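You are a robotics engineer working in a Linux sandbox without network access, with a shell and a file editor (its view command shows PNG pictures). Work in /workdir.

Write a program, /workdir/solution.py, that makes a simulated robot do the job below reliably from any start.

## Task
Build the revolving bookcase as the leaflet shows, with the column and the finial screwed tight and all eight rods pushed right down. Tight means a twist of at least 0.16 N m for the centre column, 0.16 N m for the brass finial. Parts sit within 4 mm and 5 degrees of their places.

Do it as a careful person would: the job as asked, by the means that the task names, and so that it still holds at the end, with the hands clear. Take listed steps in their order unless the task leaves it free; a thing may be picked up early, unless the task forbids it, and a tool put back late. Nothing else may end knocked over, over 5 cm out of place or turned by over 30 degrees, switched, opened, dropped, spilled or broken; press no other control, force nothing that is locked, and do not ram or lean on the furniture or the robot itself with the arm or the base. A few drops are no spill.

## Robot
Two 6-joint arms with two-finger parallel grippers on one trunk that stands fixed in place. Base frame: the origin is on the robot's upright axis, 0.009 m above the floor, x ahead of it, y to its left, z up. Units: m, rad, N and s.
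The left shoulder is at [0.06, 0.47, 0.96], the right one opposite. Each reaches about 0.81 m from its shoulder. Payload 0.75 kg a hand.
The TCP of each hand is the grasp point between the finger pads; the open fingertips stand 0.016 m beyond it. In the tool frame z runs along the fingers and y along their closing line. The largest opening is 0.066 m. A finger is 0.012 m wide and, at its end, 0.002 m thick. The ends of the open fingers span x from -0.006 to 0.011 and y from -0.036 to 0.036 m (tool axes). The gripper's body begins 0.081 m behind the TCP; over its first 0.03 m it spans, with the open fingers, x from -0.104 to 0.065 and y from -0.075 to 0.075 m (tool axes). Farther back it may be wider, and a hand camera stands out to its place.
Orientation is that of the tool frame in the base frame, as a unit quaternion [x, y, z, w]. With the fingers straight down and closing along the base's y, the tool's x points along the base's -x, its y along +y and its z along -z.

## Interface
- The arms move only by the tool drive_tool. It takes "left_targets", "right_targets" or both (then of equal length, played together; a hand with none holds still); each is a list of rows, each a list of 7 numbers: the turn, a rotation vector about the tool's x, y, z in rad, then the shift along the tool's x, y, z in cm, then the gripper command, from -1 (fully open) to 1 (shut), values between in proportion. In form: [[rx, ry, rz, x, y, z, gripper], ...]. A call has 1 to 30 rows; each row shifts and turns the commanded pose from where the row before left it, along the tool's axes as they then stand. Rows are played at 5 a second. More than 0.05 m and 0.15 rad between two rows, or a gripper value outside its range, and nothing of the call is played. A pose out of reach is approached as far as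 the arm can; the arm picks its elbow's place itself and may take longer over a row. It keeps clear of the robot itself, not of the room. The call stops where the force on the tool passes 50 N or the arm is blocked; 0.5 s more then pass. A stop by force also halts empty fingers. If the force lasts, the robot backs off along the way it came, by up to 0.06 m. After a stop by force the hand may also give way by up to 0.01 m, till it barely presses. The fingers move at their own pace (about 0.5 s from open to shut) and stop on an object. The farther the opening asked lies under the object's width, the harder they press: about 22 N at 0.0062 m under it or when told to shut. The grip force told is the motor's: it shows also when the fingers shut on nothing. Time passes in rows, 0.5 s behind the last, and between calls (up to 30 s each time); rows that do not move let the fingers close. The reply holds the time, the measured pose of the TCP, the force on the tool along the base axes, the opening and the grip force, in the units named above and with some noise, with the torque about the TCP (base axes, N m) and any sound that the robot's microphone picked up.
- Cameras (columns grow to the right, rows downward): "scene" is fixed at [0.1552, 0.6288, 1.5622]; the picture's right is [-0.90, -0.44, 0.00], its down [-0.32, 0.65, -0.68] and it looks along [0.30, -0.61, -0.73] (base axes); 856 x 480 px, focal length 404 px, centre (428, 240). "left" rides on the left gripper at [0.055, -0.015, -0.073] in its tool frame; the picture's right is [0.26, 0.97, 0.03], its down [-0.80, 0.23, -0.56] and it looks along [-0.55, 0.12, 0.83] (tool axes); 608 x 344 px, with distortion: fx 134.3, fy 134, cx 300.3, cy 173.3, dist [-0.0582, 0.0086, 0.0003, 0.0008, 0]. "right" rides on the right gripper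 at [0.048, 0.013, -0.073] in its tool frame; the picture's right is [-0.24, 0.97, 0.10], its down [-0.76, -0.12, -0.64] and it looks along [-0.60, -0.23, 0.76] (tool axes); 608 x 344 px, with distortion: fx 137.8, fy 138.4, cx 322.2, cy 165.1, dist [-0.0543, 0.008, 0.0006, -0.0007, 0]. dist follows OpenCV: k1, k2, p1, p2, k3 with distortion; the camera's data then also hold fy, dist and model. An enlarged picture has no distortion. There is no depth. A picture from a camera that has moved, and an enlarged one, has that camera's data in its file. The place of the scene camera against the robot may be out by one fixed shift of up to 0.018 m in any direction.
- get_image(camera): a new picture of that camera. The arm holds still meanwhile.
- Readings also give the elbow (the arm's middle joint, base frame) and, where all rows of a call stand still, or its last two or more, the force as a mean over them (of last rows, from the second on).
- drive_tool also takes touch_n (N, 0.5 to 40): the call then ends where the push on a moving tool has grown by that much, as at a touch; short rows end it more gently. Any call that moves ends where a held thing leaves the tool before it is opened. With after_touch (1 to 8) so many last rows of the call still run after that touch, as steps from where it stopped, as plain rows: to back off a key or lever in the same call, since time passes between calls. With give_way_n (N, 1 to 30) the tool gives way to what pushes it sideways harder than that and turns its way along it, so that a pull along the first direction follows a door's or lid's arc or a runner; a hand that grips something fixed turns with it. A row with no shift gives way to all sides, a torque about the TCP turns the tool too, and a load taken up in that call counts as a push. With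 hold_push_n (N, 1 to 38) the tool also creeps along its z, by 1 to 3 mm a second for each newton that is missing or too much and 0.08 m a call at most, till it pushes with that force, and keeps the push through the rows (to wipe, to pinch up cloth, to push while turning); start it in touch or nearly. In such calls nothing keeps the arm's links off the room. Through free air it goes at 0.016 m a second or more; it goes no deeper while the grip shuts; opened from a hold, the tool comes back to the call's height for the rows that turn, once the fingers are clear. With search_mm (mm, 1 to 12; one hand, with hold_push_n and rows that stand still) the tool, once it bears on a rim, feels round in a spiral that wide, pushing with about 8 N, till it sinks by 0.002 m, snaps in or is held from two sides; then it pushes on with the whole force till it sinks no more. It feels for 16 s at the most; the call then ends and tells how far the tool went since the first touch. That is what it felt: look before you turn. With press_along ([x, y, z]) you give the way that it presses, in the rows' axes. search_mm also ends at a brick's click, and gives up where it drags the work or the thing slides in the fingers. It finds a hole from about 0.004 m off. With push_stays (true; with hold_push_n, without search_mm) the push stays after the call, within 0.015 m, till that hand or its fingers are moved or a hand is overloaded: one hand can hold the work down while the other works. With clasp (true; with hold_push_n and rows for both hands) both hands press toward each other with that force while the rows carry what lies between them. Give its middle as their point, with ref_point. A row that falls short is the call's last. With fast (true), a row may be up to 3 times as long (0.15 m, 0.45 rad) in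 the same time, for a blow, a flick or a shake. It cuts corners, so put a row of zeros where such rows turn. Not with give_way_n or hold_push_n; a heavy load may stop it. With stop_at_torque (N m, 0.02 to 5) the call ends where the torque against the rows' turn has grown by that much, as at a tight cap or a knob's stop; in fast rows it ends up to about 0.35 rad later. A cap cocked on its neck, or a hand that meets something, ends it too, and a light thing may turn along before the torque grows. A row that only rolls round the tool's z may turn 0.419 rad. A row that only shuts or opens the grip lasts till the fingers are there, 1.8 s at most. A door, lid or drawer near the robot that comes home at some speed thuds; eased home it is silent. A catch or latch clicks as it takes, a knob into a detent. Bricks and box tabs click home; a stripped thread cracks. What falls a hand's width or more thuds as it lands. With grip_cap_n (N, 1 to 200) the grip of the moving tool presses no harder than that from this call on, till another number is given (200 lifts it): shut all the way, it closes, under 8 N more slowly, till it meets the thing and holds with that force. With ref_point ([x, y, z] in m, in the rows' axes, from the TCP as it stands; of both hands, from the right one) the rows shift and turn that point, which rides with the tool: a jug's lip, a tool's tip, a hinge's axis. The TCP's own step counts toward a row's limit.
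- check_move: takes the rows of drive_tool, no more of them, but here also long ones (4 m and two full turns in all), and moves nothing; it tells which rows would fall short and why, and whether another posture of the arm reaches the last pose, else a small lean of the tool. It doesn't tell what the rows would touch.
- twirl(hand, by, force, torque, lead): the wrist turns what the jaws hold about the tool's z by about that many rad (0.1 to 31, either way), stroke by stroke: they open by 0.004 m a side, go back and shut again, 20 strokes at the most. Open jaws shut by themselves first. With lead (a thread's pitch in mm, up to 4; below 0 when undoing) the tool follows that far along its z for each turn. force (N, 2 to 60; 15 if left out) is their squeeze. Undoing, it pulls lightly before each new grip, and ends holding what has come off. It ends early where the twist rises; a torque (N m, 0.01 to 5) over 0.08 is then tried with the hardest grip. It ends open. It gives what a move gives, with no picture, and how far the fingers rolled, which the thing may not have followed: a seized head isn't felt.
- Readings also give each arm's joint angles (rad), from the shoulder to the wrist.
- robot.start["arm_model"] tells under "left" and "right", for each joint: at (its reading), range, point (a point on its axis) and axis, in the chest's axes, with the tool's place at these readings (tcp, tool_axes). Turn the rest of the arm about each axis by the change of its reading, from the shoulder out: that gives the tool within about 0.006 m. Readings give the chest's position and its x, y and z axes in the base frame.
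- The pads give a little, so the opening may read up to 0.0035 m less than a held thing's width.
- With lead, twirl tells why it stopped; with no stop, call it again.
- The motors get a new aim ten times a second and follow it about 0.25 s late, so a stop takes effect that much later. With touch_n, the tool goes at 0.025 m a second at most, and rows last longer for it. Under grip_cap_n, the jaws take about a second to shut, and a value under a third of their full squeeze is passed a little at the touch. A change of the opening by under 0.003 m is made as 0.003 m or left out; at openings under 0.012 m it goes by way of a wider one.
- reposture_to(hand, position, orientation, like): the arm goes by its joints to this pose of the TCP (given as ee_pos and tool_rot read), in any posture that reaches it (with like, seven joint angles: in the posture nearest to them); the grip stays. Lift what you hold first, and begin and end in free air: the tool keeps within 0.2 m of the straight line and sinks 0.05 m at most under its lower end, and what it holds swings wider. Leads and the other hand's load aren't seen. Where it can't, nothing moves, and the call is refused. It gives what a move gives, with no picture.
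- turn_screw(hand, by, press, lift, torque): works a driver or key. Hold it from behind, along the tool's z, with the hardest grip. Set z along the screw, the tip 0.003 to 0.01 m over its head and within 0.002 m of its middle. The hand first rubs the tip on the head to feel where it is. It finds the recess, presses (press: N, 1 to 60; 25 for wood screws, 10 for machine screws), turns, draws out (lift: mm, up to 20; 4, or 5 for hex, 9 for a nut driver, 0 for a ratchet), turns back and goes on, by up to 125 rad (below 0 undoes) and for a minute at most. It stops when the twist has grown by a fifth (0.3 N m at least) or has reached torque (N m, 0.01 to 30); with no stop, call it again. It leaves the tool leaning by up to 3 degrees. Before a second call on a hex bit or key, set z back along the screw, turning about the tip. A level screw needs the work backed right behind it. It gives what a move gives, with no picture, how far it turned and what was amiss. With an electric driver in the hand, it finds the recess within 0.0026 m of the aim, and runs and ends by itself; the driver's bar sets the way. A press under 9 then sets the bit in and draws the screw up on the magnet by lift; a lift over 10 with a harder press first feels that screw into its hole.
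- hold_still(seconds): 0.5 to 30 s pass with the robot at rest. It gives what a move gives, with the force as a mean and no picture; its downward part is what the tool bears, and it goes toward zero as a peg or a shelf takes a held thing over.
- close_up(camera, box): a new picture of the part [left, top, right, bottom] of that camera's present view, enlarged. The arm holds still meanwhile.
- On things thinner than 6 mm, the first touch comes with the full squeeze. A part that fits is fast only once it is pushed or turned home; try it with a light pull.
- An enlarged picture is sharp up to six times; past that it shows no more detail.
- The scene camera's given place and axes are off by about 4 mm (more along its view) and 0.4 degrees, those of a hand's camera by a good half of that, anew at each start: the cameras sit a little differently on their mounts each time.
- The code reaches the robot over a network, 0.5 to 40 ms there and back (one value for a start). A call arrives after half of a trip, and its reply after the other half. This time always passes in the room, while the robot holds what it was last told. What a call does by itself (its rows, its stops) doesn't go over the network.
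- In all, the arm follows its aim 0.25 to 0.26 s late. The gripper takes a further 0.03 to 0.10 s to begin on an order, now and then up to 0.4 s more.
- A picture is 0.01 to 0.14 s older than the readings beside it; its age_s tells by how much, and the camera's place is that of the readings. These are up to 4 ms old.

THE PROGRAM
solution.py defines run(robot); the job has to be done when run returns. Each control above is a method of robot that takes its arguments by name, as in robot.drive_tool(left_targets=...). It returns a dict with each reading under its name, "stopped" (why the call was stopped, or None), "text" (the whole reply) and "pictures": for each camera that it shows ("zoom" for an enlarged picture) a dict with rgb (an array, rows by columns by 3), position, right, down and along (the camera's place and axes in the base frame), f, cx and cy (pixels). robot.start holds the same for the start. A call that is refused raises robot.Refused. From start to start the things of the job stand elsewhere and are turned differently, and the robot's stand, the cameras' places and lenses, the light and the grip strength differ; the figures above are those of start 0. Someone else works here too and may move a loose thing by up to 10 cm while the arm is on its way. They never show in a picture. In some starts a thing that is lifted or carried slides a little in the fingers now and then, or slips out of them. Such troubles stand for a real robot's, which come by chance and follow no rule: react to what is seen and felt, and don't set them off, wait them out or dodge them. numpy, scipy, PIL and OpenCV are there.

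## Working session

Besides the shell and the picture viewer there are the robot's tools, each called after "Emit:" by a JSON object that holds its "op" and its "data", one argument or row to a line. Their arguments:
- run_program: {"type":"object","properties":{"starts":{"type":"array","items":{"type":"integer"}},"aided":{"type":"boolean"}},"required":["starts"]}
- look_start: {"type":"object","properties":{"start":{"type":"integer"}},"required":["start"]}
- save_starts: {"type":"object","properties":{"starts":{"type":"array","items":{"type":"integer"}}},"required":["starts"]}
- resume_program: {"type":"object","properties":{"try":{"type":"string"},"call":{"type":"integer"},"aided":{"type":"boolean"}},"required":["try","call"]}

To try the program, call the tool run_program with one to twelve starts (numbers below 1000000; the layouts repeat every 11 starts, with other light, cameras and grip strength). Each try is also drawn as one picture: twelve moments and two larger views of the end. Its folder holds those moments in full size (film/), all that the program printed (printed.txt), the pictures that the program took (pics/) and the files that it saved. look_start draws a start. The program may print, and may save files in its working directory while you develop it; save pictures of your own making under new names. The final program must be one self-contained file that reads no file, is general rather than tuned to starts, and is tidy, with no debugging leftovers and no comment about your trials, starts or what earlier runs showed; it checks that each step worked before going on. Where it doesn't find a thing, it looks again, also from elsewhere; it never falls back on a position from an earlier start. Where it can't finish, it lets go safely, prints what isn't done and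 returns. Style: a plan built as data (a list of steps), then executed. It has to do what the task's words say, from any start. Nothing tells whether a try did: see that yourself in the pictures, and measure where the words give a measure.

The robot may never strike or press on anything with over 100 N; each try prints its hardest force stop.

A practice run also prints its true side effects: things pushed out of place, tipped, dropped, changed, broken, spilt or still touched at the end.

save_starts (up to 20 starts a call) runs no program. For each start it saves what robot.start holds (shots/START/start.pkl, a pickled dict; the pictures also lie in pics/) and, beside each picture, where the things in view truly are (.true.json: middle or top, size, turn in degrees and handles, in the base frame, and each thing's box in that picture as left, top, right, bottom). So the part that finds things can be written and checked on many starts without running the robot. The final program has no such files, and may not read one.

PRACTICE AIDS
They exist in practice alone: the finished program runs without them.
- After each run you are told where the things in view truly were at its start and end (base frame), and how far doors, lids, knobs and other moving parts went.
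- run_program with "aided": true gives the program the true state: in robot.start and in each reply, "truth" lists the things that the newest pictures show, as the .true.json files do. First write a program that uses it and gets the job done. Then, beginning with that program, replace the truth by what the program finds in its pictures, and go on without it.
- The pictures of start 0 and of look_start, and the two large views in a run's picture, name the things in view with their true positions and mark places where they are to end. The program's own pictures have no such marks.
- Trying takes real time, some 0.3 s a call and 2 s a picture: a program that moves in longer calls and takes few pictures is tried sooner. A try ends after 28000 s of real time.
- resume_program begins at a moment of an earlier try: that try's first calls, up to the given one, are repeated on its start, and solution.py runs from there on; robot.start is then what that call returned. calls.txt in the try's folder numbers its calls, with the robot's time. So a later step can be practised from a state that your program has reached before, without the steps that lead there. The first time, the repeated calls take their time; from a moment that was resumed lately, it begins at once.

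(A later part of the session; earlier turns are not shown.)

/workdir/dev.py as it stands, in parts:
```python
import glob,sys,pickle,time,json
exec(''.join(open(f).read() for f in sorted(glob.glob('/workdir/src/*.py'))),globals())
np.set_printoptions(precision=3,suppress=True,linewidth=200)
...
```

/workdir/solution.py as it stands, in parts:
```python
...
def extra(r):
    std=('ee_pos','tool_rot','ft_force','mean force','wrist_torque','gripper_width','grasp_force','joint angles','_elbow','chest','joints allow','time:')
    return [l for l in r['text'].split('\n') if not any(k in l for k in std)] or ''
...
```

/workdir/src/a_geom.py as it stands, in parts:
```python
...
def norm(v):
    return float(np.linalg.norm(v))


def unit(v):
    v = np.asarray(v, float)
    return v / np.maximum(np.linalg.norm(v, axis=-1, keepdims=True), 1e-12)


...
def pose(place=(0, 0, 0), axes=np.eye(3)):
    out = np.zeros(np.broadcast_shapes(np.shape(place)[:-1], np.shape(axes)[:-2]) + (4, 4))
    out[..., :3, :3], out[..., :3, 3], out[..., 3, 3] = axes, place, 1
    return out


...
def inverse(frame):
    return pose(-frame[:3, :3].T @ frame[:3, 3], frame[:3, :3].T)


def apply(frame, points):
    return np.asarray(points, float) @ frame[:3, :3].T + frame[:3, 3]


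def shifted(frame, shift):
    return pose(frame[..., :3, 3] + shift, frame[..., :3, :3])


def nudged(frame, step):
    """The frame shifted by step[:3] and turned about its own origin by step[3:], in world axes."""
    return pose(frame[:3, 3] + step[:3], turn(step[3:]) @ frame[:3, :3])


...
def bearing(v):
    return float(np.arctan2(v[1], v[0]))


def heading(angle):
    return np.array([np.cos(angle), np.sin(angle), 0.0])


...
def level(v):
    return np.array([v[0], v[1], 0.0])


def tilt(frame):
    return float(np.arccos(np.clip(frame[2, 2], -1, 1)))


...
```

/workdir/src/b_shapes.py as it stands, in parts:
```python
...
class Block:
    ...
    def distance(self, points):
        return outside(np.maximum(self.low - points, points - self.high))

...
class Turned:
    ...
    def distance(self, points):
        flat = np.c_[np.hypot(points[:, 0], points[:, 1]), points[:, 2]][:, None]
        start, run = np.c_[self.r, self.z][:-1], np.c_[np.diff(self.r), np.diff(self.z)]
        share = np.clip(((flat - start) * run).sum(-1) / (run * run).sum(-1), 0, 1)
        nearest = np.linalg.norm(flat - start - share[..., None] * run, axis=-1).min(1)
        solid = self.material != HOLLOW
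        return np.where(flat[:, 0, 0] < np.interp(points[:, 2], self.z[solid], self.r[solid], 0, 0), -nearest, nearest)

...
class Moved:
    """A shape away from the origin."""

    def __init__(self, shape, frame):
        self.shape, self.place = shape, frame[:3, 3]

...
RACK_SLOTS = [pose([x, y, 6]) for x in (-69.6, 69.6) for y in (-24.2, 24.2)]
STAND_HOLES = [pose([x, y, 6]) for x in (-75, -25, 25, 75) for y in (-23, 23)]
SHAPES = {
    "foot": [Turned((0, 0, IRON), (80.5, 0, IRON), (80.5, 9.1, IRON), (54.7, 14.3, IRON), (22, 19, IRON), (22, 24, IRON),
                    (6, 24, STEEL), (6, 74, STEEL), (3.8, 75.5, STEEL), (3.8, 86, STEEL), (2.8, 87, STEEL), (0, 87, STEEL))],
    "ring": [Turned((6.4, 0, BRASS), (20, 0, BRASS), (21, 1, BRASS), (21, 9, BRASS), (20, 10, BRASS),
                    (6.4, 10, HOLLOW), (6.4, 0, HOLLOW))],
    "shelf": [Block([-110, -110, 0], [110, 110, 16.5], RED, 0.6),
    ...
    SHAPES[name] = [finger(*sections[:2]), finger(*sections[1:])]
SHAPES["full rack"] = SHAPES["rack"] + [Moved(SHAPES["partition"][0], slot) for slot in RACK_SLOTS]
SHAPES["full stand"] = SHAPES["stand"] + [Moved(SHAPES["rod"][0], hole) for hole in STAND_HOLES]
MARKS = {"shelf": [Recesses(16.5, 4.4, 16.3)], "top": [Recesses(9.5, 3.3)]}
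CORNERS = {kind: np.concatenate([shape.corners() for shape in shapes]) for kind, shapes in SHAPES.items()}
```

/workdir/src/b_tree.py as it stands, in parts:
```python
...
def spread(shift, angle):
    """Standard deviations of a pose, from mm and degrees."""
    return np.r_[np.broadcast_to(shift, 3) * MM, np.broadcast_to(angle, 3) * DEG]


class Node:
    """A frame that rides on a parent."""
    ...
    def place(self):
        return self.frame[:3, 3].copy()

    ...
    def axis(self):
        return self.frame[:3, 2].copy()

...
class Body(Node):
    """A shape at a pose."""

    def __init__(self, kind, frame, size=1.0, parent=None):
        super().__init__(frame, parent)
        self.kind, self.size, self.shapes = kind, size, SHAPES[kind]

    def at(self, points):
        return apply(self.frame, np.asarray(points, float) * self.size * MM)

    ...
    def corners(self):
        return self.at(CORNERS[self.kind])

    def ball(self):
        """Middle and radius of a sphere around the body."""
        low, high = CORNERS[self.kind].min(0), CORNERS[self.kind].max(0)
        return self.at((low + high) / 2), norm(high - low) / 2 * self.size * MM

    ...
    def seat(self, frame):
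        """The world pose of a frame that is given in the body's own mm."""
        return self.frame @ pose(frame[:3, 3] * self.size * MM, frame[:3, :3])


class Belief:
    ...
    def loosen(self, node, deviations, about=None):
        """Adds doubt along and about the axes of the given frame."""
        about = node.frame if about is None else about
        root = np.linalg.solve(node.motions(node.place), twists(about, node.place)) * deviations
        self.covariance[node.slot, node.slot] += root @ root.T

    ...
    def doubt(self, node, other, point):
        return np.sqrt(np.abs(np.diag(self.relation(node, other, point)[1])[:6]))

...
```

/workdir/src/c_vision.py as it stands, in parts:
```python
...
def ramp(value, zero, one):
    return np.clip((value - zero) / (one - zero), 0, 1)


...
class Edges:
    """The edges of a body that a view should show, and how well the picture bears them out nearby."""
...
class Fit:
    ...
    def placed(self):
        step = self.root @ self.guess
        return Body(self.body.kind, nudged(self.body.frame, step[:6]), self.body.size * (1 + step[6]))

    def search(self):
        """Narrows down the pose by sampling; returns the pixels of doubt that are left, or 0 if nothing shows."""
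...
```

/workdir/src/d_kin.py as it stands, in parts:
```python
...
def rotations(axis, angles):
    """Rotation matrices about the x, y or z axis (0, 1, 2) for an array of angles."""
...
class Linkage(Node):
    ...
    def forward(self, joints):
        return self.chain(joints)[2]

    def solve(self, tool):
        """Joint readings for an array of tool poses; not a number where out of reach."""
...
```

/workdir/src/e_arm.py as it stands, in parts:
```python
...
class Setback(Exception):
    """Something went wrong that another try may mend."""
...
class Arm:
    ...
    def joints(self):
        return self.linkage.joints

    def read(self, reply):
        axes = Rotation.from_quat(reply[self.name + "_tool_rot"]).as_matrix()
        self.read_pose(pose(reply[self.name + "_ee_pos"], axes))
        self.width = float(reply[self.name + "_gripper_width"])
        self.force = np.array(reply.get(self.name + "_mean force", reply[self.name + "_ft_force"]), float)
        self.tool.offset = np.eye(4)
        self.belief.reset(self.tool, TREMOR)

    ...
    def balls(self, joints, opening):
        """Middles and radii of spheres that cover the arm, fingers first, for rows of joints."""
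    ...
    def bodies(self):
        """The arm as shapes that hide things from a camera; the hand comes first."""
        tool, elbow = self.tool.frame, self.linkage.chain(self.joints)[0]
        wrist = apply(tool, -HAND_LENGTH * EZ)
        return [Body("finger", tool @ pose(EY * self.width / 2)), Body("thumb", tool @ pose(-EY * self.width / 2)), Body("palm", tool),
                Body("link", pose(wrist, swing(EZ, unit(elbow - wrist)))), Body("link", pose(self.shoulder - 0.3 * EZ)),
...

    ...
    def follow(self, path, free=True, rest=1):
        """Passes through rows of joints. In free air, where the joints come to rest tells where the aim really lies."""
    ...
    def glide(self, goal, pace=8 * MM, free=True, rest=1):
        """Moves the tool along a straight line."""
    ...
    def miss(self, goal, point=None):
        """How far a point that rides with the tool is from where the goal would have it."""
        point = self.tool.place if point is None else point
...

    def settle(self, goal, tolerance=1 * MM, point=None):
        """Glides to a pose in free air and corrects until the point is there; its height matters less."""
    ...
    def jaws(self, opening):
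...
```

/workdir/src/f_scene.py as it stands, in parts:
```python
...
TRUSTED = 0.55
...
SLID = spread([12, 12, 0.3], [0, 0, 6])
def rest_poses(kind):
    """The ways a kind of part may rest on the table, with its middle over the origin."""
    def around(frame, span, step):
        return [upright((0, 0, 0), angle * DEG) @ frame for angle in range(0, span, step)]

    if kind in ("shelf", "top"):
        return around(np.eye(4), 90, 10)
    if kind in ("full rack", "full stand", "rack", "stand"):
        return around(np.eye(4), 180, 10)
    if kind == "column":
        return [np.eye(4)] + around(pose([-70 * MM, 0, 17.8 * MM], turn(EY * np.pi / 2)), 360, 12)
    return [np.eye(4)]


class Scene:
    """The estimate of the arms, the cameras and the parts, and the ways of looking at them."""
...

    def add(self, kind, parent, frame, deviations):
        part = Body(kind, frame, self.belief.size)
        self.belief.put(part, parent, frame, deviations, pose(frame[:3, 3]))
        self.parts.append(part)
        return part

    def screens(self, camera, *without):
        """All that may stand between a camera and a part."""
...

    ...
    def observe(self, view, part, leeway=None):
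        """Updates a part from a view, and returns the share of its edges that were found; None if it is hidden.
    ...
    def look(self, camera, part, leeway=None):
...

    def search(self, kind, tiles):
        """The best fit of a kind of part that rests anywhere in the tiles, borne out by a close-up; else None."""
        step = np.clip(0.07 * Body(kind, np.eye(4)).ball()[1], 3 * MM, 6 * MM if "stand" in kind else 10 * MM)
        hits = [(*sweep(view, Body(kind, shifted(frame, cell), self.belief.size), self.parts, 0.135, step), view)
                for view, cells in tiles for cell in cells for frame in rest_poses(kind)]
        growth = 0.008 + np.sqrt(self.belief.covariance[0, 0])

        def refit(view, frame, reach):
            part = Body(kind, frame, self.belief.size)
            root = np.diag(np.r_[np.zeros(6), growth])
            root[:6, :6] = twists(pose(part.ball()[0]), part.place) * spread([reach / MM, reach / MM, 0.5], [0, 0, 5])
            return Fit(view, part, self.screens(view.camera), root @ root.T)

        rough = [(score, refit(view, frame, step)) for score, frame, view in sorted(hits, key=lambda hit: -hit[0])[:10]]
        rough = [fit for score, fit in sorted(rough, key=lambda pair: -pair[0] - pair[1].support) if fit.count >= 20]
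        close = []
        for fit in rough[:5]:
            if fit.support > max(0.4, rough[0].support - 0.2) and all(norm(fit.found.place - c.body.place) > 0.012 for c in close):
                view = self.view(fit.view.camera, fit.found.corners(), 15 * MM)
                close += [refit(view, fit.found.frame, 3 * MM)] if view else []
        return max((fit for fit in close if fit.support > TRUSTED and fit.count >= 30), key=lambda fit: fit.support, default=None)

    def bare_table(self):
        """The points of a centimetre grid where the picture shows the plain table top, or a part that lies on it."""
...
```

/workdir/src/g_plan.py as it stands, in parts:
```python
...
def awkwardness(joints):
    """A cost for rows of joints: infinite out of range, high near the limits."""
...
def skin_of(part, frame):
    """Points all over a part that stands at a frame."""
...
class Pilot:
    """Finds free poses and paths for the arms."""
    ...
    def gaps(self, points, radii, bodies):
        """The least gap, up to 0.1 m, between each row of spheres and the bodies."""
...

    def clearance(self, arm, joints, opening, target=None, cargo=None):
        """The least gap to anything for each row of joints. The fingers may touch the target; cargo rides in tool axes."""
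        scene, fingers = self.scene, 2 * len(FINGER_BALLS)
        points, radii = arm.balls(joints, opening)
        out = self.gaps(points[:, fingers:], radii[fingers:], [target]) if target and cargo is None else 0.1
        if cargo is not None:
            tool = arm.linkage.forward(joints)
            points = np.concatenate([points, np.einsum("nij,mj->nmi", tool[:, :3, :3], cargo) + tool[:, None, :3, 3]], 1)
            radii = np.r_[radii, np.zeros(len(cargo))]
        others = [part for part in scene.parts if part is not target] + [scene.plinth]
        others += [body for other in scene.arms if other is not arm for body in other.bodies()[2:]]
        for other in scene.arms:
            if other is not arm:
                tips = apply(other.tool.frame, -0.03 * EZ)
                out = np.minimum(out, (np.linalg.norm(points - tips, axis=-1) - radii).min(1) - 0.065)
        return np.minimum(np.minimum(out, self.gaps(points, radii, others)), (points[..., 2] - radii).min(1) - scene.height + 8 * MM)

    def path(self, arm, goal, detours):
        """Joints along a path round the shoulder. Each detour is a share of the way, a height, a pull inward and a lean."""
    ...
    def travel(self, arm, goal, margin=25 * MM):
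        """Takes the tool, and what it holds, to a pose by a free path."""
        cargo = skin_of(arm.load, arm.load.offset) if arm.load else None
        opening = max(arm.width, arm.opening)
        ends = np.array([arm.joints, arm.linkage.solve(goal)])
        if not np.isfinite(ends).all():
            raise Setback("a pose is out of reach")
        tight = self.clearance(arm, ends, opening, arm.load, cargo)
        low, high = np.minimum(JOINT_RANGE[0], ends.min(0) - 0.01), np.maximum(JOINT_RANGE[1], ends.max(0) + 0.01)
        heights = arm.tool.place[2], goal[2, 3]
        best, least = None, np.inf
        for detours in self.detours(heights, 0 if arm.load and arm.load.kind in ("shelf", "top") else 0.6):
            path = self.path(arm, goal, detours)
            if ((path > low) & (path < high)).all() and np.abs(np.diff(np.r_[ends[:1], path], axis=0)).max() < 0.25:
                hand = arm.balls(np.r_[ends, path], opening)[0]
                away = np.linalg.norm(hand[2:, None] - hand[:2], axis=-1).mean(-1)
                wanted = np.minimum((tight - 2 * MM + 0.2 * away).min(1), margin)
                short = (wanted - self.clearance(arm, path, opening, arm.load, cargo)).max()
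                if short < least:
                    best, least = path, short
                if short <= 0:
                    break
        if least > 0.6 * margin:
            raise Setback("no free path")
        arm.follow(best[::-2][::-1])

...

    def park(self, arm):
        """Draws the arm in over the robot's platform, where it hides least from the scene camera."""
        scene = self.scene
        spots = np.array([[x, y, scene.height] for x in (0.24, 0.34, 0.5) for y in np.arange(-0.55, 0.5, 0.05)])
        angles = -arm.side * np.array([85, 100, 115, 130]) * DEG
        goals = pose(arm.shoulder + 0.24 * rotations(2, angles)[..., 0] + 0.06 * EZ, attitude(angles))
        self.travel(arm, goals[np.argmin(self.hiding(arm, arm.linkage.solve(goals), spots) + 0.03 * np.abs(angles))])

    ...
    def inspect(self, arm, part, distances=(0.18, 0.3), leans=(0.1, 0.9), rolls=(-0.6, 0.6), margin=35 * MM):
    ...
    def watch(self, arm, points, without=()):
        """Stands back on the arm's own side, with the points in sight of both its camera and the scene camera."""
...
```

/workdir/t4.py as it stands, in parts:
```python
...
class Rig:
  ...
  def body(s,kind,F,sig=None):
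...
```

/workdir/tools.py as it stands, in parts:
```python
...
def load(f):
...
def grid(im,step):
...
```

```bash
cd /workdir && python3 - <<'EOF'
import re
def sub(f,a,b,n=1):
    s=open(f).read(); assert s.count(a)>=1,(f,a); open(f,'w').write(s.replace(a,b) if n==0 else s.replace(a,b,n))
sub('src/b_shapes.py','''SHAPES["full rack"] = SHAPES["rack"] + [Moved(SHAPES["partition"][0], slot) for slot in RACK_SLOTS]
SHAPES["full stand"] = SHAPES["stand"] + [Moved(SHAPES["rod"][0], hole) for hole in STAND_HOLES]
''','''HOLDERS = {"rack": ("partition", RACK_SLOTS), "stand": ("rod", STAND_HOLES)}
''')
sub('src/b_shapes.py','''    def __init__(self, shape, frame):
        self.shape, self.place = shape, frame[:3, 3]''','''    def __init__(self, shape, place):
        self.shape, self.place = shape, place''')
sub('src/b_tree.py','''    def __init__(self, kind, frame, size=1.0, parent=None):
        super().__init__(frame, parent)
        self.kind, self.size, self.shapes = kind, size, SHAPES[kind]
''','''    def __init__(self, kind, frame=np.eye(4), size=1.0):
        super().__init__(frame)
        self.kind, self.size, self.shapes, self.outline = kind, size, SHAPES[kind], CORNERS[kind]

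    def twin(self, frame, growth=0.0):
        other = copy.copy(self)
        other.offset, other.parent, other.slot, other.size = frame, None, None, self.size * (1 + growth)
        return other

    def filled(self, places):
        """A twin of a holder, in one piece with the parts that stand at the given places in it."""
        other = self.twin(self.frame)
        other.shapes = self.shapes + [Moved(SHAPES[HOLDERS[self.kind][0]][0], place) for place in places]
        other.outline = np.concatenate([shape.corners() for shape in other.shapes])
        return other
''')
sub('src/b_tree.py','self.at(CORNERS[self.kind])','self.at(self.outline)')
sub('src/b_tree.py','CORNERS[self.kind].min(0), CORNERS[self.kind].max(0)','self.outline.min(0), self.outline.max(0)')
sub('src/c_vision.py','Body(self.body.kind, nudged(self.body.frame, step[:6]), self.body.size * (1 + step[6]))','self.body.twin(nudged(self.body.frame, step[:6]), step[6])')
sub('src/f_scene.py','''    if kind in ("full rack", "full stand", "rack", "stand"):
        return around(np.eye(4), 180, 10)''','''    if kind in HOLDERS:
        return around(np.eye(4), 180, 10)''')
sub('src/f_scene.py','''    def search(self, kind, tiles):
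        """The best fit of a kind of part that rests anywhere in the tiles, borne out by a close-up; else None."""
        step = np.clip(0.07 * Body(kind, np.eye(4)).ball()[1], 3 * MM, 6 * MM if "stand" in kind else 10 * MM)
        hits = [(*sweep(view, Body(kind, shifted(frame, cell), self.belief.size), self.parts, 0.135, step), view)
                for view, cells in tiles for cell in cells for frame in rest_poses(kind)]''','''    def search(self, sought, tiles):
        """The best fit of a body that rests anywhere in the tiles, borne out by a close-up; else None."""
        step = np.clip(0.07 * sought.ball()[1], 3 * MM, 6 * MM if sought.kind == "stand" else 10 * MM)
        hits = [(*sweep(view, sought.twin(shifted(frame, cell)), self.parts, 0.135, step), view)
                for view, cells in tiles for cell in cells for frame in rest_poses(sought.kind)]''')
sub('src/f_scene.py','''            part = Body(kind, frame, self.belief.size)
            root =''','''            part = sought.twin(frame)
            root =''')
sub('src/f_scene.py','''    def add(self, kind, parent, frame, deviations):
        part = Body(kind, frame, self.belief.size)
        self.belief.put(part, parent, frame, deviations, pose(frame[:3, 3]))
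        self.parts.append(part)
        return part
''','''    def every(self, kind):
        return [part for part in self.parts if part.kind == kind]

    def the(self, kind):
        return self.every(kind)[0]

    def put(self, part, parent, frame, deviations, about=None):
        part.size = self.belief.size
        self.belief.put(part, parent, frame, deviations, about)
        if part not in self.parts:
            self.parts.append(part)

    def rest(self, part, frame, deviations):
        """Notes that a part rests on the table."""
        corners = part.twin(frame).corners()
        lowest = corners[:, 2].min() if tilt(frame) < 0.1 else frame[2, 3] - np.abs(part.outline[:, 0]).max() * part.size * MM
        self.put(part, self.table, shifted(frame, (self.height - lowest) * EZ), deviations, pose(corners.mean(0)))
''')
sub('src/g_plan.py','''        points, radii = arm.balls(joints, opening)
        out = self.gaps(points[:, fingers:], radii[fingers:], [target]) if target and cargo is None else 0.1
        if cargo is not None:
            tool = arm.linkage.forward(joints)
            points = np.concatenate([points, np.einsum("nij,mj->nmi", tool[:, :3, :3], cargo) + tool[:, None, :3, 3]], 1)
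            radii = np.r_[radii, np.zeros(len(cargo))]
        others = [part for part in scene.parts if part is not target] + [scene.plinth]
        others += [body for other in scene.arms if other is not arm for body in other.bodies()[2:]]
        for other in scene.arms:
            if other is not arm:
                tips = apply(other.tool.frame, -0.03 * EZ)
                out = np.minimum(out, (np.linalg.norm(points - tips, axis=-1) - radii).min(1) - 0.065)
        return np.minimum(np.minimum(out, self.gaps(points, radii, others)), (points[..., 2] - radii).min(1) - scene.height + 8 * MM)
''','''@@''')
s=open('src/g_plan.py').read()
i=s.index('    def clearance(');j=s.index('@@')+2
s=s[:i]+'''    def room(self, points, radii, *without):
        """The least gap between each row of spheres and the table, the platform and the parts."""
        others = [part for part in self.scene.parts if part not in without] + [self.scene.plinth]
        return np.minimum(self.gaps(points, radii, others), (points[..., 2] - radii).min(1) - self.scene.height)

    def clearance(self, arm, joints, opening):
        """The least gap between the arm, with what it holds, and anything else, for each row of joints."""
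        points, radii = arm.balls(joints, opening)
        if arm.load:
            tool, cargo = arm.linkage.forward(joints), skin_of(arm.load, arm.load.offset)
            points = np.concatenate([points, np.einsum("nij,mj->nmi", tool[:, :3, :3], cargo) + tool[:, None, :3, 3]], 1)
            radii = np.r_[radii, np.zeros(len(cargo))]
        other = self.scene.other(arm)
        tips = (np.linalg.norm(points - apply(other.tool.frame, -0.03 * EZ), axis=-1) - radii).min(1) - 0.065
        return np.min([tips, self.gaps(points, radii, other.bodies()[2:]), self.room(points, radii, arm.load)], axis=0)

    def elbow_room(self, arm, joints, opening, part, *without):
        """The least gap for an arm whose fingers are around a part and may come close to its neighbours."""
        points, radii = arm.balls(joints, opening)
        fingers = np.arange(len(radii)) < 2 * len(FINGER_BALLS)
        return np.minimum(self.gaps(points[:, ~fingers], radii[~fingers], [part]), self.room(points, radii - 6 * MM * fingers, part, *without))
'''+s[j:]
s=s.replace('''        cargo = skin_of(arm.load, arm.load.offset) if arm.load else None
''','').replace('opening, arm.load, cargo)','opening)')
open('src/g_plan.py','w').write(s)
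sub('src/f_scene.py','''    def every(self, kind):''','''    def other(self, arm):
        return self.arms[arm is self.arms[0]]

    def every(self, kind):''')
EOF
cat > ed.py <<'EOF'
def sub(f,a,b):
    f='/workdir/src/'+f+'.py'
    s=open(f).read(); assert s.count(a)==1,(f,s.count(a),a); open(f,'w').write(s.replace(a,b))
def method(f,name,text):
    """replace def/class `name` (with its indentation) by text"""
    import re
    f='/workdir/src/'+f+'.py';s=open(f).read()
    m=list(re.finditer(r'^( *)(def|class) '+name+r'\b',s,re.M));assert len(m)==1,(name,len(m));m=m[0]
    e=re.compile(r'\n+(?= {0,%d}\S)'%len(m.group(1))).search(s,m.end())
    open(f,'w').write(s[:m.start()]+text.strip('\n')+(s[e.start():] if e else '\n'))
EOF
cat > src/h_hands.py <<'EOF'


# ---------------------------------------------------------------- taking, carrying and setting down

Handle = namedtuple("Handle", "spots depth width opening leans cants", defaults=[(0,)])
Move = namedtuple("Move", "cost arm handle hold choice")

STANDING = {
    "foot": Handle([(0, 0, 48)], 8, 12, 44, range(0, 61, 10)),
    "ring": Handle([(0, 0, 6)], 13, 42, 64, range(-10, 31, 10)),
    "shelf": Handle([(0, 0, 27)], 13, 38, 64, range(-10, 51, 10)),
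    "column": Handle([(0, 0, 114)], 13, 35.4, 62, range(-10, 51, 10)),
    "partition": Handle([(x, 0, 138) for x in (-36, -18, 0, 18, 36)], 13, 8, 28, range(-70, 71, 10), range(-15, 16, 5)),
    "top": Handle([(0, 0, 18)], 13, 37.4, 64, range(-10, 41, 10)),
    "rod": Handle([(0, 0, 177.5)], 12, 13.8, 34, range(-10, 61, 10)),
    "finial": Handle([(0, 0, 7)], 13, 29.6, 54, range(-10, 31, 10)),
}
LYING = {
    "column": Handle([(0, 0, 74)], 8, 29.7, 58, [*range(-90, -44, 15), *range(45, 91, 15)]),
}
IN_GRIP = spread([1, 0.3, 1], [1.2, 2, 1])
SLIPPED = spread([2, 0.3, 3], [2, 6, 3])
SPINS = np.arange(0, 360, 15) * DEG
ANY_TURN = pose(axes=rotations(2, SPINS))


def holds_on(part, frame, plumb=False):
    """The handle of a part that rests at a frame, the tool poses on it in the part's frame, and what each costs."""
    lying = tilt(frame) > 1
    handle = (LYING if lying else STANDING)[part.kind]
    spins = [bearing(-frame[2, :3])] if lying else [0, np.pi] if part.kind == "partition" else SPINS
    spot, spin, lean, cant = (grid.ravel() for grid in np.meshgrid(
        range(len(handle.spots)), spins, np.array(handle.leans) * DEG, np.array(handle.cants) * DEG))
    axes = rotations(2, spin + np.pi * (lying & (lean < 0))) @ rotations(1, -lean) @ rotations(0, cant) @ POINTING_DOWN
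    spots = np.array(handle.spots)[spot] * part.size * MM
    cost = 0.8 * lean ** 2 + 40 * cant ** 2 + 600 * spots[:, 0] ** 2
    return handle, pose(spots - axes @ pad(handle), axes), np.where(plumb & (lean != 0), np.inf, cost)


def pad(handle):
    return MM * np.array([3, 0, handle.depth])


def headroom(part, handle):
    """How far over its hold the hand is clear of a part, or the part clear of its holder."""
    return max(50 * MM, part.corners()[:, 2].max() - part.at(handle.spots[0])[2] + 20 * MM)


class Hands:
    """Picks parts up, carries them and lowers them into place."""

    def __init__(self, scene):
        self.scene, self.belief, self.pilot = scene, scene.belief, Pilot(scene)
        self.site, self.busy = None, None

    def effort(self, arm, tools, rise):
        return 0.5 * sum(awkwardness(arm.linkage.solve(shifted(tools, height * EZ))) for height in (0, rise))

    def crowded(self, arm, tools, cost, rise, part, handle):
        """The costs of the cheapest tool poses, raised where the hand has little room; infinite for the rest."""
        order = np.argsort(cost)[:min(500, np.isfinite(cost).sum())]
        out = np.full(len(cost), np.inf)
        if len(order):
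            room = np.min([self.pilot.elbow_room(arm, arm.linkage.solve(shifted(tools[order], height * EZ)), handle.opening * MM, part)
                           for height in (2 * MM, rise / 2, rise)], axis=0)
            out[order] = np.where(room > 7 * MM, cost[order] + ramp(room, 25 * MM, 7 * MM) ** 2, np.inf)
        return out

    def plan(self, part, goals, rise, plumb=False, extra=0.0):
        """The best way to carry a part to one of the goal frames, each with an extra cost; None if there is none."""
        handle, holds, cost = holds_on(part, part.frame, plumb)
        lift, moves = headroom(part, handle), []
        for arm in self.scene.arms:
            picks = part.frame @ holds
            first = self.crowded(arm, picks, cost + self.effort(arm, picks, lift), lift, part, handle)
            usable = np.flatnonzero(np.isfinite(first))
            if len(usable) and len(goals):
                places = (goals[:, None] @ holds[usable]).reshape(-1, 4, 4)
                total = np.add.outer(np.broadcast_to(extra, len(goals)), first[usable]).ravel() + self.effort(arm, places, rise)
                total = self.crowded(arm, places, total, rise, part, handle)
                choice, hold = divmod(int(total.argmin()), len(usable))
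                moves.append(Move(total.min(), arm, handle, holds[usable[hold]], choice))
        return min((move for move in moves if np.isfinite(move.cost)), key=lambda move: move.cost, default=None)

    def onward(self, part, stops, goals, rise, plumb):
        """For each frame where the part might be stood on its way, the least cost of going on from there."""
        handle, holds, cost = holds_on(part, stops[0], plumb)
        return np.min([(self.effort(arm, stops[:, None] @ holds, 80 * MM) + cost
                        + self.effort(arm, goals[:, None] @ holds, rise).min(0)).min(1) for arm in self.scene.arms], axis=0)

    def employ(self, arm):
        """Gives the table to one arm, or to none; the arm that had it stands back."""
        if self.busy not in (arm, None):
            if self.site is None:
                self.pilot.park(self.busy)
            else:
                self.pilot.watch(self.busy, self.site + np.outer([0.06, 0.22], EZ), self.scene.parts)
        self.busy = arm

    def leeway(self, part):
        """What may have moved when a part is not where it was."""
        for arm in self.scene.arms:
            if part is arm.load:
                return part, SLIPPED, arm.tool.frame @ pose(14 * MM * EZ)
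        while part.parent is not self.scene.table:
            if part.kind in ("shelf", "top"):
                return part, spread(0.3, [0.3, 0.3, 6]), part.frame
            part = part.parent
        return part, SLID, pose(part.ball()[0])

    def confirm(self, part, *cameras):
        """Updates a part from the first of the cameras that shows it."""
        for camera in (*cameras, self.scene.camera):
            if (self.scene.look(camera, part, self.leeway(part)) or 0) >= TRUSTED:
                return
        raise Setback(f"the {part.kind} is not where it was")

    def seize(self, part, move):
        """Comes down on a part with a look at each stage, and shuts the fingers on it."""
        arm, handle = move.arm, move.handle
        self.employ(arm)
        arm.opening, lift = handle.opening * MM, headroom(part, handle)
        self.pilot.travel(arm, shifted(part.frame @ move.hold, lift * EZ))
        for height, tolerance in ((lift, 3 * MM), (0.5 * lift, 1.5 * MM), (0, 0.7 * MM)):
            self.confirm(part, arm.camera)
            arm.settle(shifted(part.frame @ move.hold, height * EZ), tolerance)
        arm.jaws(0)
        if not -5 * MM < arm.width - handle.width * part.size * MM < 3 * MM:
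            arm.jaws(handle.opening * MM)
            raise Setback(f"the fingers missed the {part.kind}")

    def take(self, part, move):
        arm, lift = move.arm, headroom(part, move.handle)
        self.seize(part, move)
        spot = apply(part.frame @ move.hold, pad(move.handle))
        across = arm.tool.frame[:3, 1]
        centred = shifted(part.frame, across * (across @ (arm.tool.place - spot)))
        self.scene.put(part, arm.tool, centred, IN_GRIP, arm.tool.frame @ pose(pad(move.handle)))
        arm.load = part
        lifted = shifted(arm.tool.frame, lift * EZ)
        arm.glide(lifted, 5 * MM)
        arm.settle(lifted, 3 * MM)
        self.sight(arm, part)

    def let_go(self, arm, handle, rise):
        arm.load, arm.bearing_down = None, 0.0
        arm.follow([arm.joints], free=False)
        arm.jaws(handle.opening * MM)
        arm.glide(self.pilot.above(arm, rise))

    def sight(self, arm, part, host=None, around=None):
        """Updates the part in the hand, and the part that is to take it, from every camera that looks their way."""
        scene, leeway = self.scene, self.leeway(part)
        self.belief.loosen(part, 0.1 * SLIPPED, leeway[2])
        cameras = [arm.camera, scene.camera] + [scene.other(arm).camera] * bool(host)
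        supports = []
        for camera in cameras:
            view = scene.view(camera, part.corners() if around is None else around, 20 * MM)
            supports.append(scene.observe(view, part, leeway) or 0)
            if host:
                scene.observe(view if around is not None else scene.view(camera, host.corners()), host, self.leeway(host))
        if max(supports) < TRUSTED:
            raise Setback(f"the {part.kind} is not as it was in the fingers")

    def lower(self, arm, goal, depth, aside=np.zeros(3)):
        """Lowers the part in the hand to the goal node, which it begins to enter at the given height over it."""
        part, host = arm.load, goal.parent

        def tool_at(offset):
            return shifted(goal.frame, offset) @ inverse(part.offset)

        self.pilot.travel(arm, tool_at(aside + (depth + 20 * MM) * EZ))
        self.sight(arm, part, host)
        arm.settle(tool_at(aside + (depth + 14 * MM) * EZ), 1.5 * MM, part.place)
        height = depth + 6 * MM
        arm.settle(tool_at(height * EZ), 1 * MM, part.place)
        for attempt in range(12):
            self.sight(arm, part, host)
            nudge = 0.5 * MM * np.sqrt(max(attempt - 1, 0)) * heading(2.4 * attempt)
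            if height > depth:
                arm.settle(tool_at(nudge + (height - 2 * MM) * EZ), 0.4 * MM, part.place)
            while part.place[2] - goal.place[2] < height + 4 * MM and height > -5 * MM:
                height = max(min(height - 10 * MM, 2 * height - depth), height - 40 * MM, -5 * MM)
                arm.glide(tool_at(nudge + height * EZ), 3 * MM, free=False)
            height = part.place[2] - goal.place[2]
            if height < 2.5 * MM:
                return
            height += 6 * MM
            arm.glide(tool_at(height * EZ), 3 * MM, free=False)
        raise Setback(f"the {part.kind} does not go down")

    def set_down(self, move, goal):
        """Stands the part in the hand on the table."""
        arm, part = move.arm, move.arm.load
        self.pilot.travel(arm, shifted(goal, 30 * MM * EZ) @ inverse(part.offset))
        for height in (12 * MM, 4 * MM):
            self.sight(arm, part)
            arm.settle(shifted(goal, height * EZ) @ inverse(part.offset), 1.5 * MM, part.place)
        arm.glide(shifted(goal, -3 * MM * EZ) @ inverse(part.offset), 2 * MM, free=False)
        self.scene.rest(part, pose(part.place, goal[:3, :3]), spread([2, 2, 0.1], [0, 0, 2]))
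        self.let_go(arm, move.handle, headroom(part, move.handle))
        self.confirm(part, arm.camera)
EOF
python3 - <<'EOF'
from ed import *
sub('g_plan','''    def park(self, arm):''','''    def above(self, arm, rise):
        """The tool's pose raised by so much, and drawn back along the fingers or inward where the reach calls for it."""
        tool = arm.tool.frame
        steps = [share * rise * EZ - back * rise * level(tool[:3, 2]) - pull * unit(level(tool[:3, 3] - arm.shoulder))
                 for share in (1, 0.7, 0.4) for pull in (0, 8 * MM) for back in (0, 0.7)]
        goals = shifted(tool, np.array(steps + [np.zeros(3)]))
        return goals[np.argmax(np.r_[np.isfinite(awkwardness(arm.linkage.solve(goals[:-1]))), True])]

    def park(self, arm):''')
EOF
cat > src/i_job.py <<'EOF'


# ---------------------------------------------------------------- the job

LANDMARKS = ("shelf", "top", "rack", "stand", "foot")
SMALL_PARTS = ("column", "ring", "finial")
SWEEP = 156 * MM
SEATED = spread([0.3, 0.3, 0.7], [0.4, 0.4, 2])


def from_stretch(points, a, b):
    """Level distances of points from the stretch between a and b."""
    run, offsets = (b - a)[:2], (points - a)[..., :2]
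    share = np.clip(offsets @ run / max(run @ run, 1e-9), 0, 1)
    return np.linalg.norm(offsets - share[..., None] * run, axis=-1)


class Job:
    """The steps of the build. Each one checks its own result and may be run again after a setback."""

    def __init__(self, robot):
        self.robot, self.scene = robot, Scene(robot)
        self.hands = Hands(self.scene)
        self.belief, self.pilot = self.scene.belief, self.hands.pilot
        self.bare, self.site = None, None

    def find(self, part, tiles, contents=()):
        scene = self.scene
        fit = scene.search(part.filled(contents) if len(contents) else part, tiles)
        if fit is None:
            raise Setback(f"the {part.kind} is nowhere to be seen")
        scene.rest(part, fit.found.frame, spread([15, 15, 0.1], [0, 0, 4]))
        return fit.view

    def survey(self):
        scene = self.scene
        for arm in scene.arms:
            self.pilot.park(arm)
        tiles = scene.tiles(scene.camera)
        for kind in LANDMARKS + SMALL_PARTS:
            if not scene.every(kind):
                part, (content, slots) = Body(kind, size=self.belief.size), HOLDERS.get(kind, (None, ()))
                view = self.find(part, tiles, [slot[:3, 3] for slot in slots])
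                for slot in slots:
                    scene.put(Body(content), part, part.seat(slot), spread([1.2, 0.7, 0.7], [1.2, 1.2 * (content == "rod"), 0.5]))
                scene.observe(view, part)
        self.bare = scene.bare_table()

    def calibrate(self):
        """Looks at the large parts from many postures, which tells where each arm and camera truly is."""
        scene = self.scene
        for arm in scene.arms:
            self.hands.employ(arm)
            near = sorted(map(scene.the, LANDMARKS), key=lambda part: norm(part.place - arm.shoulder))[:3]
            for count, roll in enumerate((0, 0, 0, 1.2, -1.2, 1.2, -1.2, 1.2, -1.2)):
                try:
                    self.pilot.inspect(arm, near[count % 3], (0.24, 0.36), (-0.2, 0.9), (roll - 0.4, roll + 0.4), 60 * MM)
                except Setback:
                    continue
                for part in near[count % 3:] + near[:count % 3]:
                    scene.look(arm.camera, part, self.hands.leeway(part) if count > 2 else None)
            if self.belief.doubt(arm.tool, scene.the("foot"), arm.tool.place)[3:].max() > 0.6 * DEG:
                raise Setback(f"the {arm.name} hand's camera saw too little")
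        self.hands.employ(None)
        for part in scene.parts:
            scene.look(scene.camera, part)

    def choose_site(self):
        """The place where both arms can work on the bookcase and where it revolves freely."""
        scene, sweep = self.scene, SWEEP * self.belief.size
        sites = np.stack(np.meshgrid(np.arange(0.19 + sweep, 0.5, 0.004), np.arange(-0.2, 0.2, 0.004), [scene.height]), -1).reshape(-1, 3)
        near, far = np.sort([np.linalg.norm((sites - arm.shoulder)[:, :2], axis=1) for arm in scene.arms], axis=0)
        cost = 30 * np.maximum(near - 0.522, 0) + far
        for kind, radius, weight in (("rack", sweep + 0.015, 30), ("stand", sweep + 0.015, 30), ("shelf", 0.1, 60), ("top", 0.1, 60),
                                     ("top", sweep + 0.01, 3)):
            cost += weight * np.maximum(radius - scene.the(kind).distance(sites), 0)
        return sites[cost.argmin()]

    def free_spots(self, part, gap=55 * MM):
        spots = self.bare[(np.rint(self.bare[:, :2] * 100) % 2 == 0).all(1)] * [1, 1, 0] + self.scene.height * EZ
        others = [other for other in self.scene.parts if other is not part]
        room = self.pilot.gaps(spots[:, None] + np.outer([0, 0.04], EZ), 0, others)
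        return spots[(room > gap) & (spots[:, 0] > 0.25)]

    def fetch(self, part, goals, rise, plumb=False, extra=0.0):
        """Takes a part in a way that gets it to one of the goals, if need be by standing it elsewhere first."""
        move = self.hands.plan(part, goals, rise, plumb, extra)
        if move is None:
            spots = pose(self.free_spots(part))
            onward = self.hands.onward(part, spots, goals[::1 + len(goals) // 200], rise, plumb)
            stops = (spots[:, None] @ ANY_TURN).reshape(-1, 4, 4)
            relay = self.hands.plan(part, stops, 80 * MM, extra=np.repeat(onward, len(ANY_TURN)))
            if relay:
                self.hands.take(part, relay)
                self.hands.set_down(relay, stops[relay.choice])
                move = self.hands.plan(part, goals, rise, plumb, extra)
        if move is None:
            raise Setback(f"the {part.kind} is out of reach")
        self.hands.take(part, move)
        return move

    def make_room(self):
        """Stands the small parts that are in the bookcase's way aside, within reach of the arm that will screw."""
        scene, size = self.scene, self.belief.size
        self.site = site = self.choose_site()
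        foot = scene.the("foot").place
        shoulder = min((arm.shoulder for arm in scene.arms), key=lambda shoulder: norm(shoulder - site))

        def leeway(points, kind):
            track = from_stretch(points, foot, site) - 0.081 * size
            return track if kind == "ring" else np.minimum(track, from_stretch(points, site, site) - SWEEP * size - 0.025)

        for kind in ("finial", "ring", "column"):
            part = scene.the(kind)
            stranded = kind != "ring" and norm(level(part.place - shoulder)) > 0.55
            if leeway(part.corners(), kind).min() < 0.02 or stranded or tilt(part.frame) > 1:
                spots = self.free_spots(part)
                reach = np.linalg.norm((spots - shoulder)[:, :2], axis=1)
                spots = spots[(leeway(spots, kind) > 0.05) & (reach < 0.53) & (reach > 0.26)]
                goals = (pose(spots)[:, None] @ ANY_TURN).reshape(-1, 4, 4)
                move = self.fetch(part, goals, 80 * MM, extra=np.linalg.norm(goals[:, :3, 3] - site, axis=1))
                self.hands.set_down(move, goals[move.choice])

    def draw_foot(self):
        """Slides the foot, which is too heavy to lift, to the site."""
        foot = self.scene.the("foot")
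        for _ in range(4):
            shift = level(self.site - foot.place)
            if norm(shift) < 6 * MM:
                self.hands.site = foot.place
                return
            move = self.hands.plan(foot, shifted(foot.frame, shift)[None], 60 * MM)
            if move is None:
                raise Setback("the foot is out of reach")
            self.hands.seize(foot, move)
            arm = move.arm
            start = arm.tool.frame
            lead = np.zeros(3)
            for _ in range(8):
                arm.glide(shifted(start, shift + lead), 5 * MM, free=False)
                rest = shift - level(arm.tool.place - start[:3, 3])
                if norm(rest) < 3 * MM:
                    break
                lead += 0.7 * rest
            self.scene.rest(foot, shifted(foot.frame, level(arm.tool.place - start[:3, 3])), spread([4, 4, 0.1], 0))
            self.hands.let_go(arm, move.handle, 70 * MM)
            self.hands.confirm(foot, arm.camera)
        raise Setback("the foot does not come")

    def stack(self, kind, host, height, depth, turns=ANY_TURN):
        """Threads a part onto the bookcase's axis."""
        part, host = self.scene.the(kind), self.scene.the(host)
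        seats = pose(height * MM * host.size * EZ) @ turns
        move = self.fetch(part, host.frame @ seats, (depth + 22) * MM)
        goal = Node(seats[move.choice], host)
        self.hands.lower(move.arm, goal, depth * MM * host.size)
        self.scene.put(part, host, goal.frame, SEATED)
        self.hands.let_go(move.arm, move.handle, (depth + 15) * MM)
        self.hands.confirm(part, move.arm.camera)


Step = namedtuple("Step", "title action arguments", defaults=[()])
PLAN = [
    Step("find the parts", Job.survey),
    Step("calibrate the arms", Job.calibrate),
    Step("make room", Job.make_room),
    Step("foot within reach", Job.draw_foot),
    Step("ring on the spindle", Job.stack, ("ring", "foot", 24, 63)),
    Step("shelf on the spindle", Job.stack, ("shelf", "foot", 34, 53)),
]


def run(robot):
    job = Job(robot)
    for step in PLAN:
        step.action(job, *step.arguments)
EOF
cat > z_dev.py <<'EOF'


# ================================================================ development only
import pickle, time, traceback, os, base64, zlib
np.set_printoptions(precision=1, suppress=True, linewidth=220)
class D: calls = 0; t = 0; log = None; data = []; view = None; im = None; last = None; hist = []
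def log(*a):
    print('[%d]' % D.calls, *a, file=D.log); D.log.flush()
def mm(v): return np.round(np.asarray(v) * 1000, 1)
class Proxy:
    def __getattr__(s, n):
        if n.startswith('__'): raise AttributeError(n)
        f = getattr(D.robot, n)
        if n in ('start', 'Refused'): return f
        def g(**k):
            D.calls += 1
            r = f(**k); D.t = r.get('time', D.t)
            if n not in ('close_up', 'get_image'):
                D.last = r
                std = ('ee_pos', 'tool_rot', 'ft_force', 'mean force', 'wrist_torque', 'gripper_width', 'grasp_force', 'joint angles', '_elbow', 'chest', 'joints allow', 'time:')
                x = [l for l in r['text'].split('\n') if l and not any(q in l for q in std)]
                if x or n != 'drive_tool': log('  !', n, {a: b for a, b in k.items() if 'targets' not in a}, x)
            return r
        return g
def wrapm(cls, name, before=None, after=None):
    f = getattr(cls, name)
    def g(s, *a, **k):
        c = before(s, *a, **k) if before else None
        r = f(s, *a, **k)
        if after: after(s, r, c, *a, **k)
        return r
    setattr(cls, name, g)
def _obs(s, r, c, view, part, leeway=None):
    if view is None: return log('   obs', part.kind, 'out of sight')
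    d = gap(part.frame, c)
    log('   obs', view.camera.name, part.kind, 'hidden' if r is None else '%.2f' % r, ' '.join('(%.2f n%d s%.1f)' % x for x in D.hist), mm(d[:3]), d[3:] / DEG)
    if D.view is not view: D.view, D.im = view, np.clip(view.rgb, 0, 255).astype(np.uint8)[:, :, ::-1].copy()
    e = Edges(view, part, s.screens(view.camera, part), 7)
    for p, kd in zip(e.pixels, e.kind):
        cv2.circle(D.im, tuple(int(x) for x in np.round(p * 16)), 14, [(0, 255, 0), (255, 255, 0), (255, 0, 255)][int(kd)] if (r or 0) >= TRUSTED else (0, 0, 255), -1, cv2.LINE_AA, 4)
    cv2.putText(D.im, str(D.calls), (4, 18), 0, 0.6, (0, 255, 255), 2)
    cv2.imwrite('o%04d.jpg' % D.calls, D.im, [1, 85])
def _pre(s, view, part, leeway=None):
    D.hist = []; return part.frame.copy()
wrapm(Scene, 'observe', _pre, _obs)
wrapm(Scene, 'fit', None, lambda s, r, c, *a: D.hist.append((r.support, r.count, r.surprise)))
wrapm(Scene, 'search', None, lambda s, r, c, b, *a, **k: log(' search', b.kind, r and ('%.2f' % r.support, mm(r.found.place), round(r.found.yaw / DEG), round(tilt(r.found.frame) / DEG), round(r.found.size, 3))))
wrapm(Arm, 'send', lambda s, *a, **k: s.aim.copy(), lambda s, r, c, *a, **k: D.data.append(dict(n=D.calls, h=s.name, before=c, aim=s.aim.copy(), q=s.joints.copy(), f=s.force, tq=D.last[s.name + '_wrist_torque'], w=s.width, load=s.load and s.load.kind, push=s.bearing_down)))
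wrapm(Arm, 'glide', None, lambda s, r, c, goal, *a, **k: log('  glide', s.name, mm(goal[:3, 3]), 'miss', mm(s.miss(goal, s.load and s.load.place)), gap(goal, s.tool.frame)[3:] / DEG, 'F', s.force, 'w', mm(s.width), '' if k.get('free', True) else 'contact'))
wrapm(Arm, 'jaws', lambda s, *a, **k: s.tool.place, lambda s, r, c, *a, **k: log('  jaws', s.name, mm(s.width), 'moved', mm(s.tool.place - c), 'F', s.force))
wrapm(Pilot, 'travel', lambda *a, **k: time.process_time(), lambda s, r, c, arm, goal, *a, **k: log(' travel', arm.name, mm(goal[:3, 3]), 'miss', mm(arm.miss(goal)), 'q', np.round(arm.joints / DEG), 'cpu %.1f' % (time.process_time() - c)))
wrapm(Hands, 'plan', lambda *a, **k: time.process_time(), lambda s, r, c, part, goals, *a, **k: log(' plan', part.kind, mm(part.place), len(goals), r and (r.arm.name, round(r.cost, 2), 'dir', np.round(100 * r.hold[:3, 2]), mm(r.hold[:3, 3]), 'to', mm(goals[r.choice][:3, 3])), 'cpu %.1f' % (time.process_time() - c)))
def state(job):
    log('STATE size %.4f table %.1f' % (job.belief.size, 1000 * job.scene.height), 'site', job.site is not None and mm(job.site))
    for p in job.scene.parts:
        log('  part', p.kind, mm(p.place), 'yaw %.1f tilt %.1f' % (p.yaw / DEG, tilt(p.frame) / DEG), 'on', getattr(p.parent, 'kind', '-'), mm(p.offset[:3, 3] / job.belief.size))
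def traced(i, step):
    def act(job, *a):
        log('STEP', i, step.title, 't %.0f cpu %.0f' % (D.t, time.process_time())); D.job = job
        pickle.dump((i, D.calls, job), open('ck%04d.pkl' % D.calls, 'wb'))
        try: return step.action(job, *a)
        except Setback as e:
            log('SETBACK', e, ' <- '.join(f.name for f in traceback.extract_tb(e.__traceback__)[::-1] if f.name != 'g'))
            pickle.dump((i, D.calls, job), open('ck%04d.pkl' % D.calls, 'wb'))
            if STRICT: raise RuntimeError(str(e))
            raise
    return step._replace(action=act)
_run, _Job = run, Job
def run(robot):
    global PLAN
    D.robot, D.log, first = robot, open('log.txt', 'w'), 0
    if RESUME:
        first, D.calls, job = pickle.loads(zlib.decompress(base64.b64decode(RESUME)))
        Job.__init__ = lambda s, r: s.__dict__.update(job.__dict__)
        D.job = job
    PLAN = [traced(i, s) for i, s in enumerate(PLAN)][first:LAST]
    try:
        _run(Proxy())
        if 'extra' in globals(): extra(D.job)
    except Exception as e:
        log(traceback.format_exc()); print('FAILED', repr(e))
    finally:
        pickle.dump((LAST, D.calls, D.job), open('ck%04d.pkl' % D.calls, 'wb')) if not os.path.exists('ck%04d.pkl' % D.calls) else 0
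        state(D.job); pickle.dump(D.data, open('data.pkl', 'wb')); log('END t %.0f cpu %.0f' % (D.t, time.process_time()))
EOF
cat > build.py <<'EOF'
"""build.py [final] [last=N] [ck=path] [loose] [x=extra.py]"""
import sys,glob,base64,zlib
a=dict((x.split('=')+[1])[:2] for x in sys.argv[1:])
s=''.join(open(f).read() for f in sorted(glob.glob('/workdir/src/*.py')))
if 'final' not in a:
    s+=open('/workdir/z_dev.py').read()
    s+='\nLAST=%s\nSTRICT=%s\nRESUME=%r\n'%(a.get('last',99),'loose' not in a,base64.b64encode(zlib.compress(open(a['ck'],'rb').read())) if 'ck' in a else None)
    if 'x' in a: s+=open(a['x']).read()
compile(s,'solution.py','exec')
open('/workdir/solution.py','w').write(s)
EOF
python3 build.py && python3 -m pyflakes solution.py 2>&1 | head
```

```text
python3.13: No module named pyflakes
```

Emit:
{"op": "run_program", "data": {
  "starts": [0,8]
}}

```text
start 0: the program ran to its end; ended at 0 s after 0 calls; force stops 0; side effects: none; picture: runs/012_start0/film.png
truly, at the start (base frame, m): bookcase foot middle [0.53, -0.109, 0.774], turned 161.0 degrees; bearing ring middle [0.274, -0.015, 0.735], turned -139.0 degrees; grooved shelf middle [0.351, 0.274, 0.75], turned -85.0 degrees; partition middle [0.539, 0.309, 0.815], turned -80.0 degrees; partition middle [0.585, 0.318, 0.815], turned -80.0 degrees; partition middle [0.563, 0.175, 0.815], turned -80.0 degrees; partition middle [0.609, 0.183, 0.815], turned -80.0 degrees; top board middle [0.333, -0.352, 0.744], turned -92.0 degrees; gallery rod middle [0.514, -0.269, 0.828], turned -77.0 degrees; gallery rod middle [0.558, -0.259, 0.828], turned -77.0 degrees; gallery rod middle [0.525, -0.316, 0.828], turned -77.0 degrees; gallery rod middle [0.569, -0.306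, 0.828], turned -77.0 degrees; gallery rod middle [0.537, -0.364, 0.828], turned -77.0 degrees; gallery rod middle [0.58, -0.354, 0.828], turned -77.0 degrees; gallery rod middle [0.548, -0.412, 0.828], turned -77.0 degrees; gallery rod middle [0.591, -0.401, 0.828], turned -77.0 degrees
truly, at the end (base frame, m): bookcase foot middle [0.53, -0.109, 0.774], turned 161.0 degrees; bearing ring middle [0.274, -0.015, 0.735], turned -139.0 degrees; grooved shelf middle [0.351, 0.274, 0.75], turned -85.0 degrees; partition middle [0.539, 0.309, 0.815], turned -80.0 degrees; partition middle [0.585, 0.318, 0.815], turned -80.0 degrees; partition middle [0.563, 0.175, 0.815], turned -80.0 degrees; partition middle [0.609, 0.183, 0.815], turned -80.0 degrees; top board middle [0.333, -0.352, 0.744], turned -92.0 degrees; gallery rod middle [0.514, -0.269, 0.828], turned -77.0 degrees; gallery rod middle [0.558, -0.259, 0.828], turned -77.0 degrees; gallery rod middle [0.525, -0.316, 0.828], turned -77.0 degrees; gallery rod middle [0.569, -0.306, 0.828], turned -77.0 degrees; gallery rod middle [0.537, -0.364, 0.828], turned -77.0 degrees; gallery rod middle [0.58, -0.354, 0.828], turned -77.0 degrees; gallery rod middle [0.548, -0.412, 0.828], turned -77.0 degrees; gallery rod middle [0.591, -0.401, 0.828], turned -77.0 degrees
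FAILED PicklingError("Can't pickle <class '<run_path>.Job'>: import of module '<run_path>' failed")

start 8: the program ran to its end; ended at 0 s after 0 calls; force stops 0; side effects: none; picture: runs/012_start8/film.png
truly, at the start (base frame, m): bookcase foot middle [0.536, -0.03, 0.784], turned -30.0 degrees; bearing ring middle [0.336, -0.144, 0.745], turned -148.0 degrees; grooved shelf middle [0.346, 0.267, 0.76], turned -90.0 degrees; partition middle [0.523, 0.365, 0.826], turned -88.0 degrees; partition middle [0.571, 0.366, 0.826], turned -88.0 degrees; partition middle [0.527, 0.225, 0.826], turned -88.0 degrees; partition middle [0.575, 0.226, 0.826], turned -88.0 degrees; top board middle [0.328, -0.32, 0.754], turned -86.0 degrees; gallery rod middle [0.498, -0.233, 0.84], turned -77.0 degrees; gallery rod middle [0.543, -0.223, 0.84], turned -77.0 degrees; gallery rod middle [0.509, -0.282, 0.84], turned -77.0 degrees; gallery rod middle [0.554, -0.272, 0.84], turned -77.0 degrees; gallery rod middle [0.52, -0.331, 0.84], turned -77.0 degrees; gallery rod middle [0.565, -0.321, 0.84], turned -77.0 degrees; gallery rod middle [0.531, -0.379, 0.84], turned -77.0 degrees; gallery rod middle [0.576, -0.369, 0.84], turned -77.0 degrees
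truly, at the end (base frame, m): bookcase foot middle [0.536, -0.03, 0.784], turned -30.0 degrees; bearing ring middle [0.336, -0.144, 0.745], turned -148.0 degrees; grooved shelf middle [0.346, 0.267, 0.76], turned -90.0 degrees; partition middle [0.523, 0.365, 0.826], turned -88.0 degrees; partition middle [0.571, 0.366, 0.826], turned -88.0 degrees; partition middle [0.527, 0.225, 0.826], turned -88.0 degrees; partition middle [0.575, 0.226, 0.826], turned -88.0 degrees; top board middle [0.328, -0.32, 0.754], turned -86.0 degrees; gallery rod middle [0.498, -0.233, 0.84], turned -77.0 degrees; gallery rod middle [0.543, -0.223, 0.84], turned -77.0 degrees; gallery rod middle [0.509, -0.282, 0.84], turned -77.0 degrees; gallery rod middle [0.554, -0.272, 0.84], turned -77.0 degrees; gallery rod middle [0.52, -0.331, 0.84], turned -77.0 degrees; gallery rod middle [0.565, -0.321, 0.84], turned -77.0 degrees; gallery rod middle [0.531, -0.379, 0.84], turned -77.0 degrees; gallery rod middle [0.576, -0.369, 0.84], turned -77.0 degrees
FAILED PicklingError("Can't pickle <class '<run_path>.Job'>: import of module '<run_path>' failed")
```

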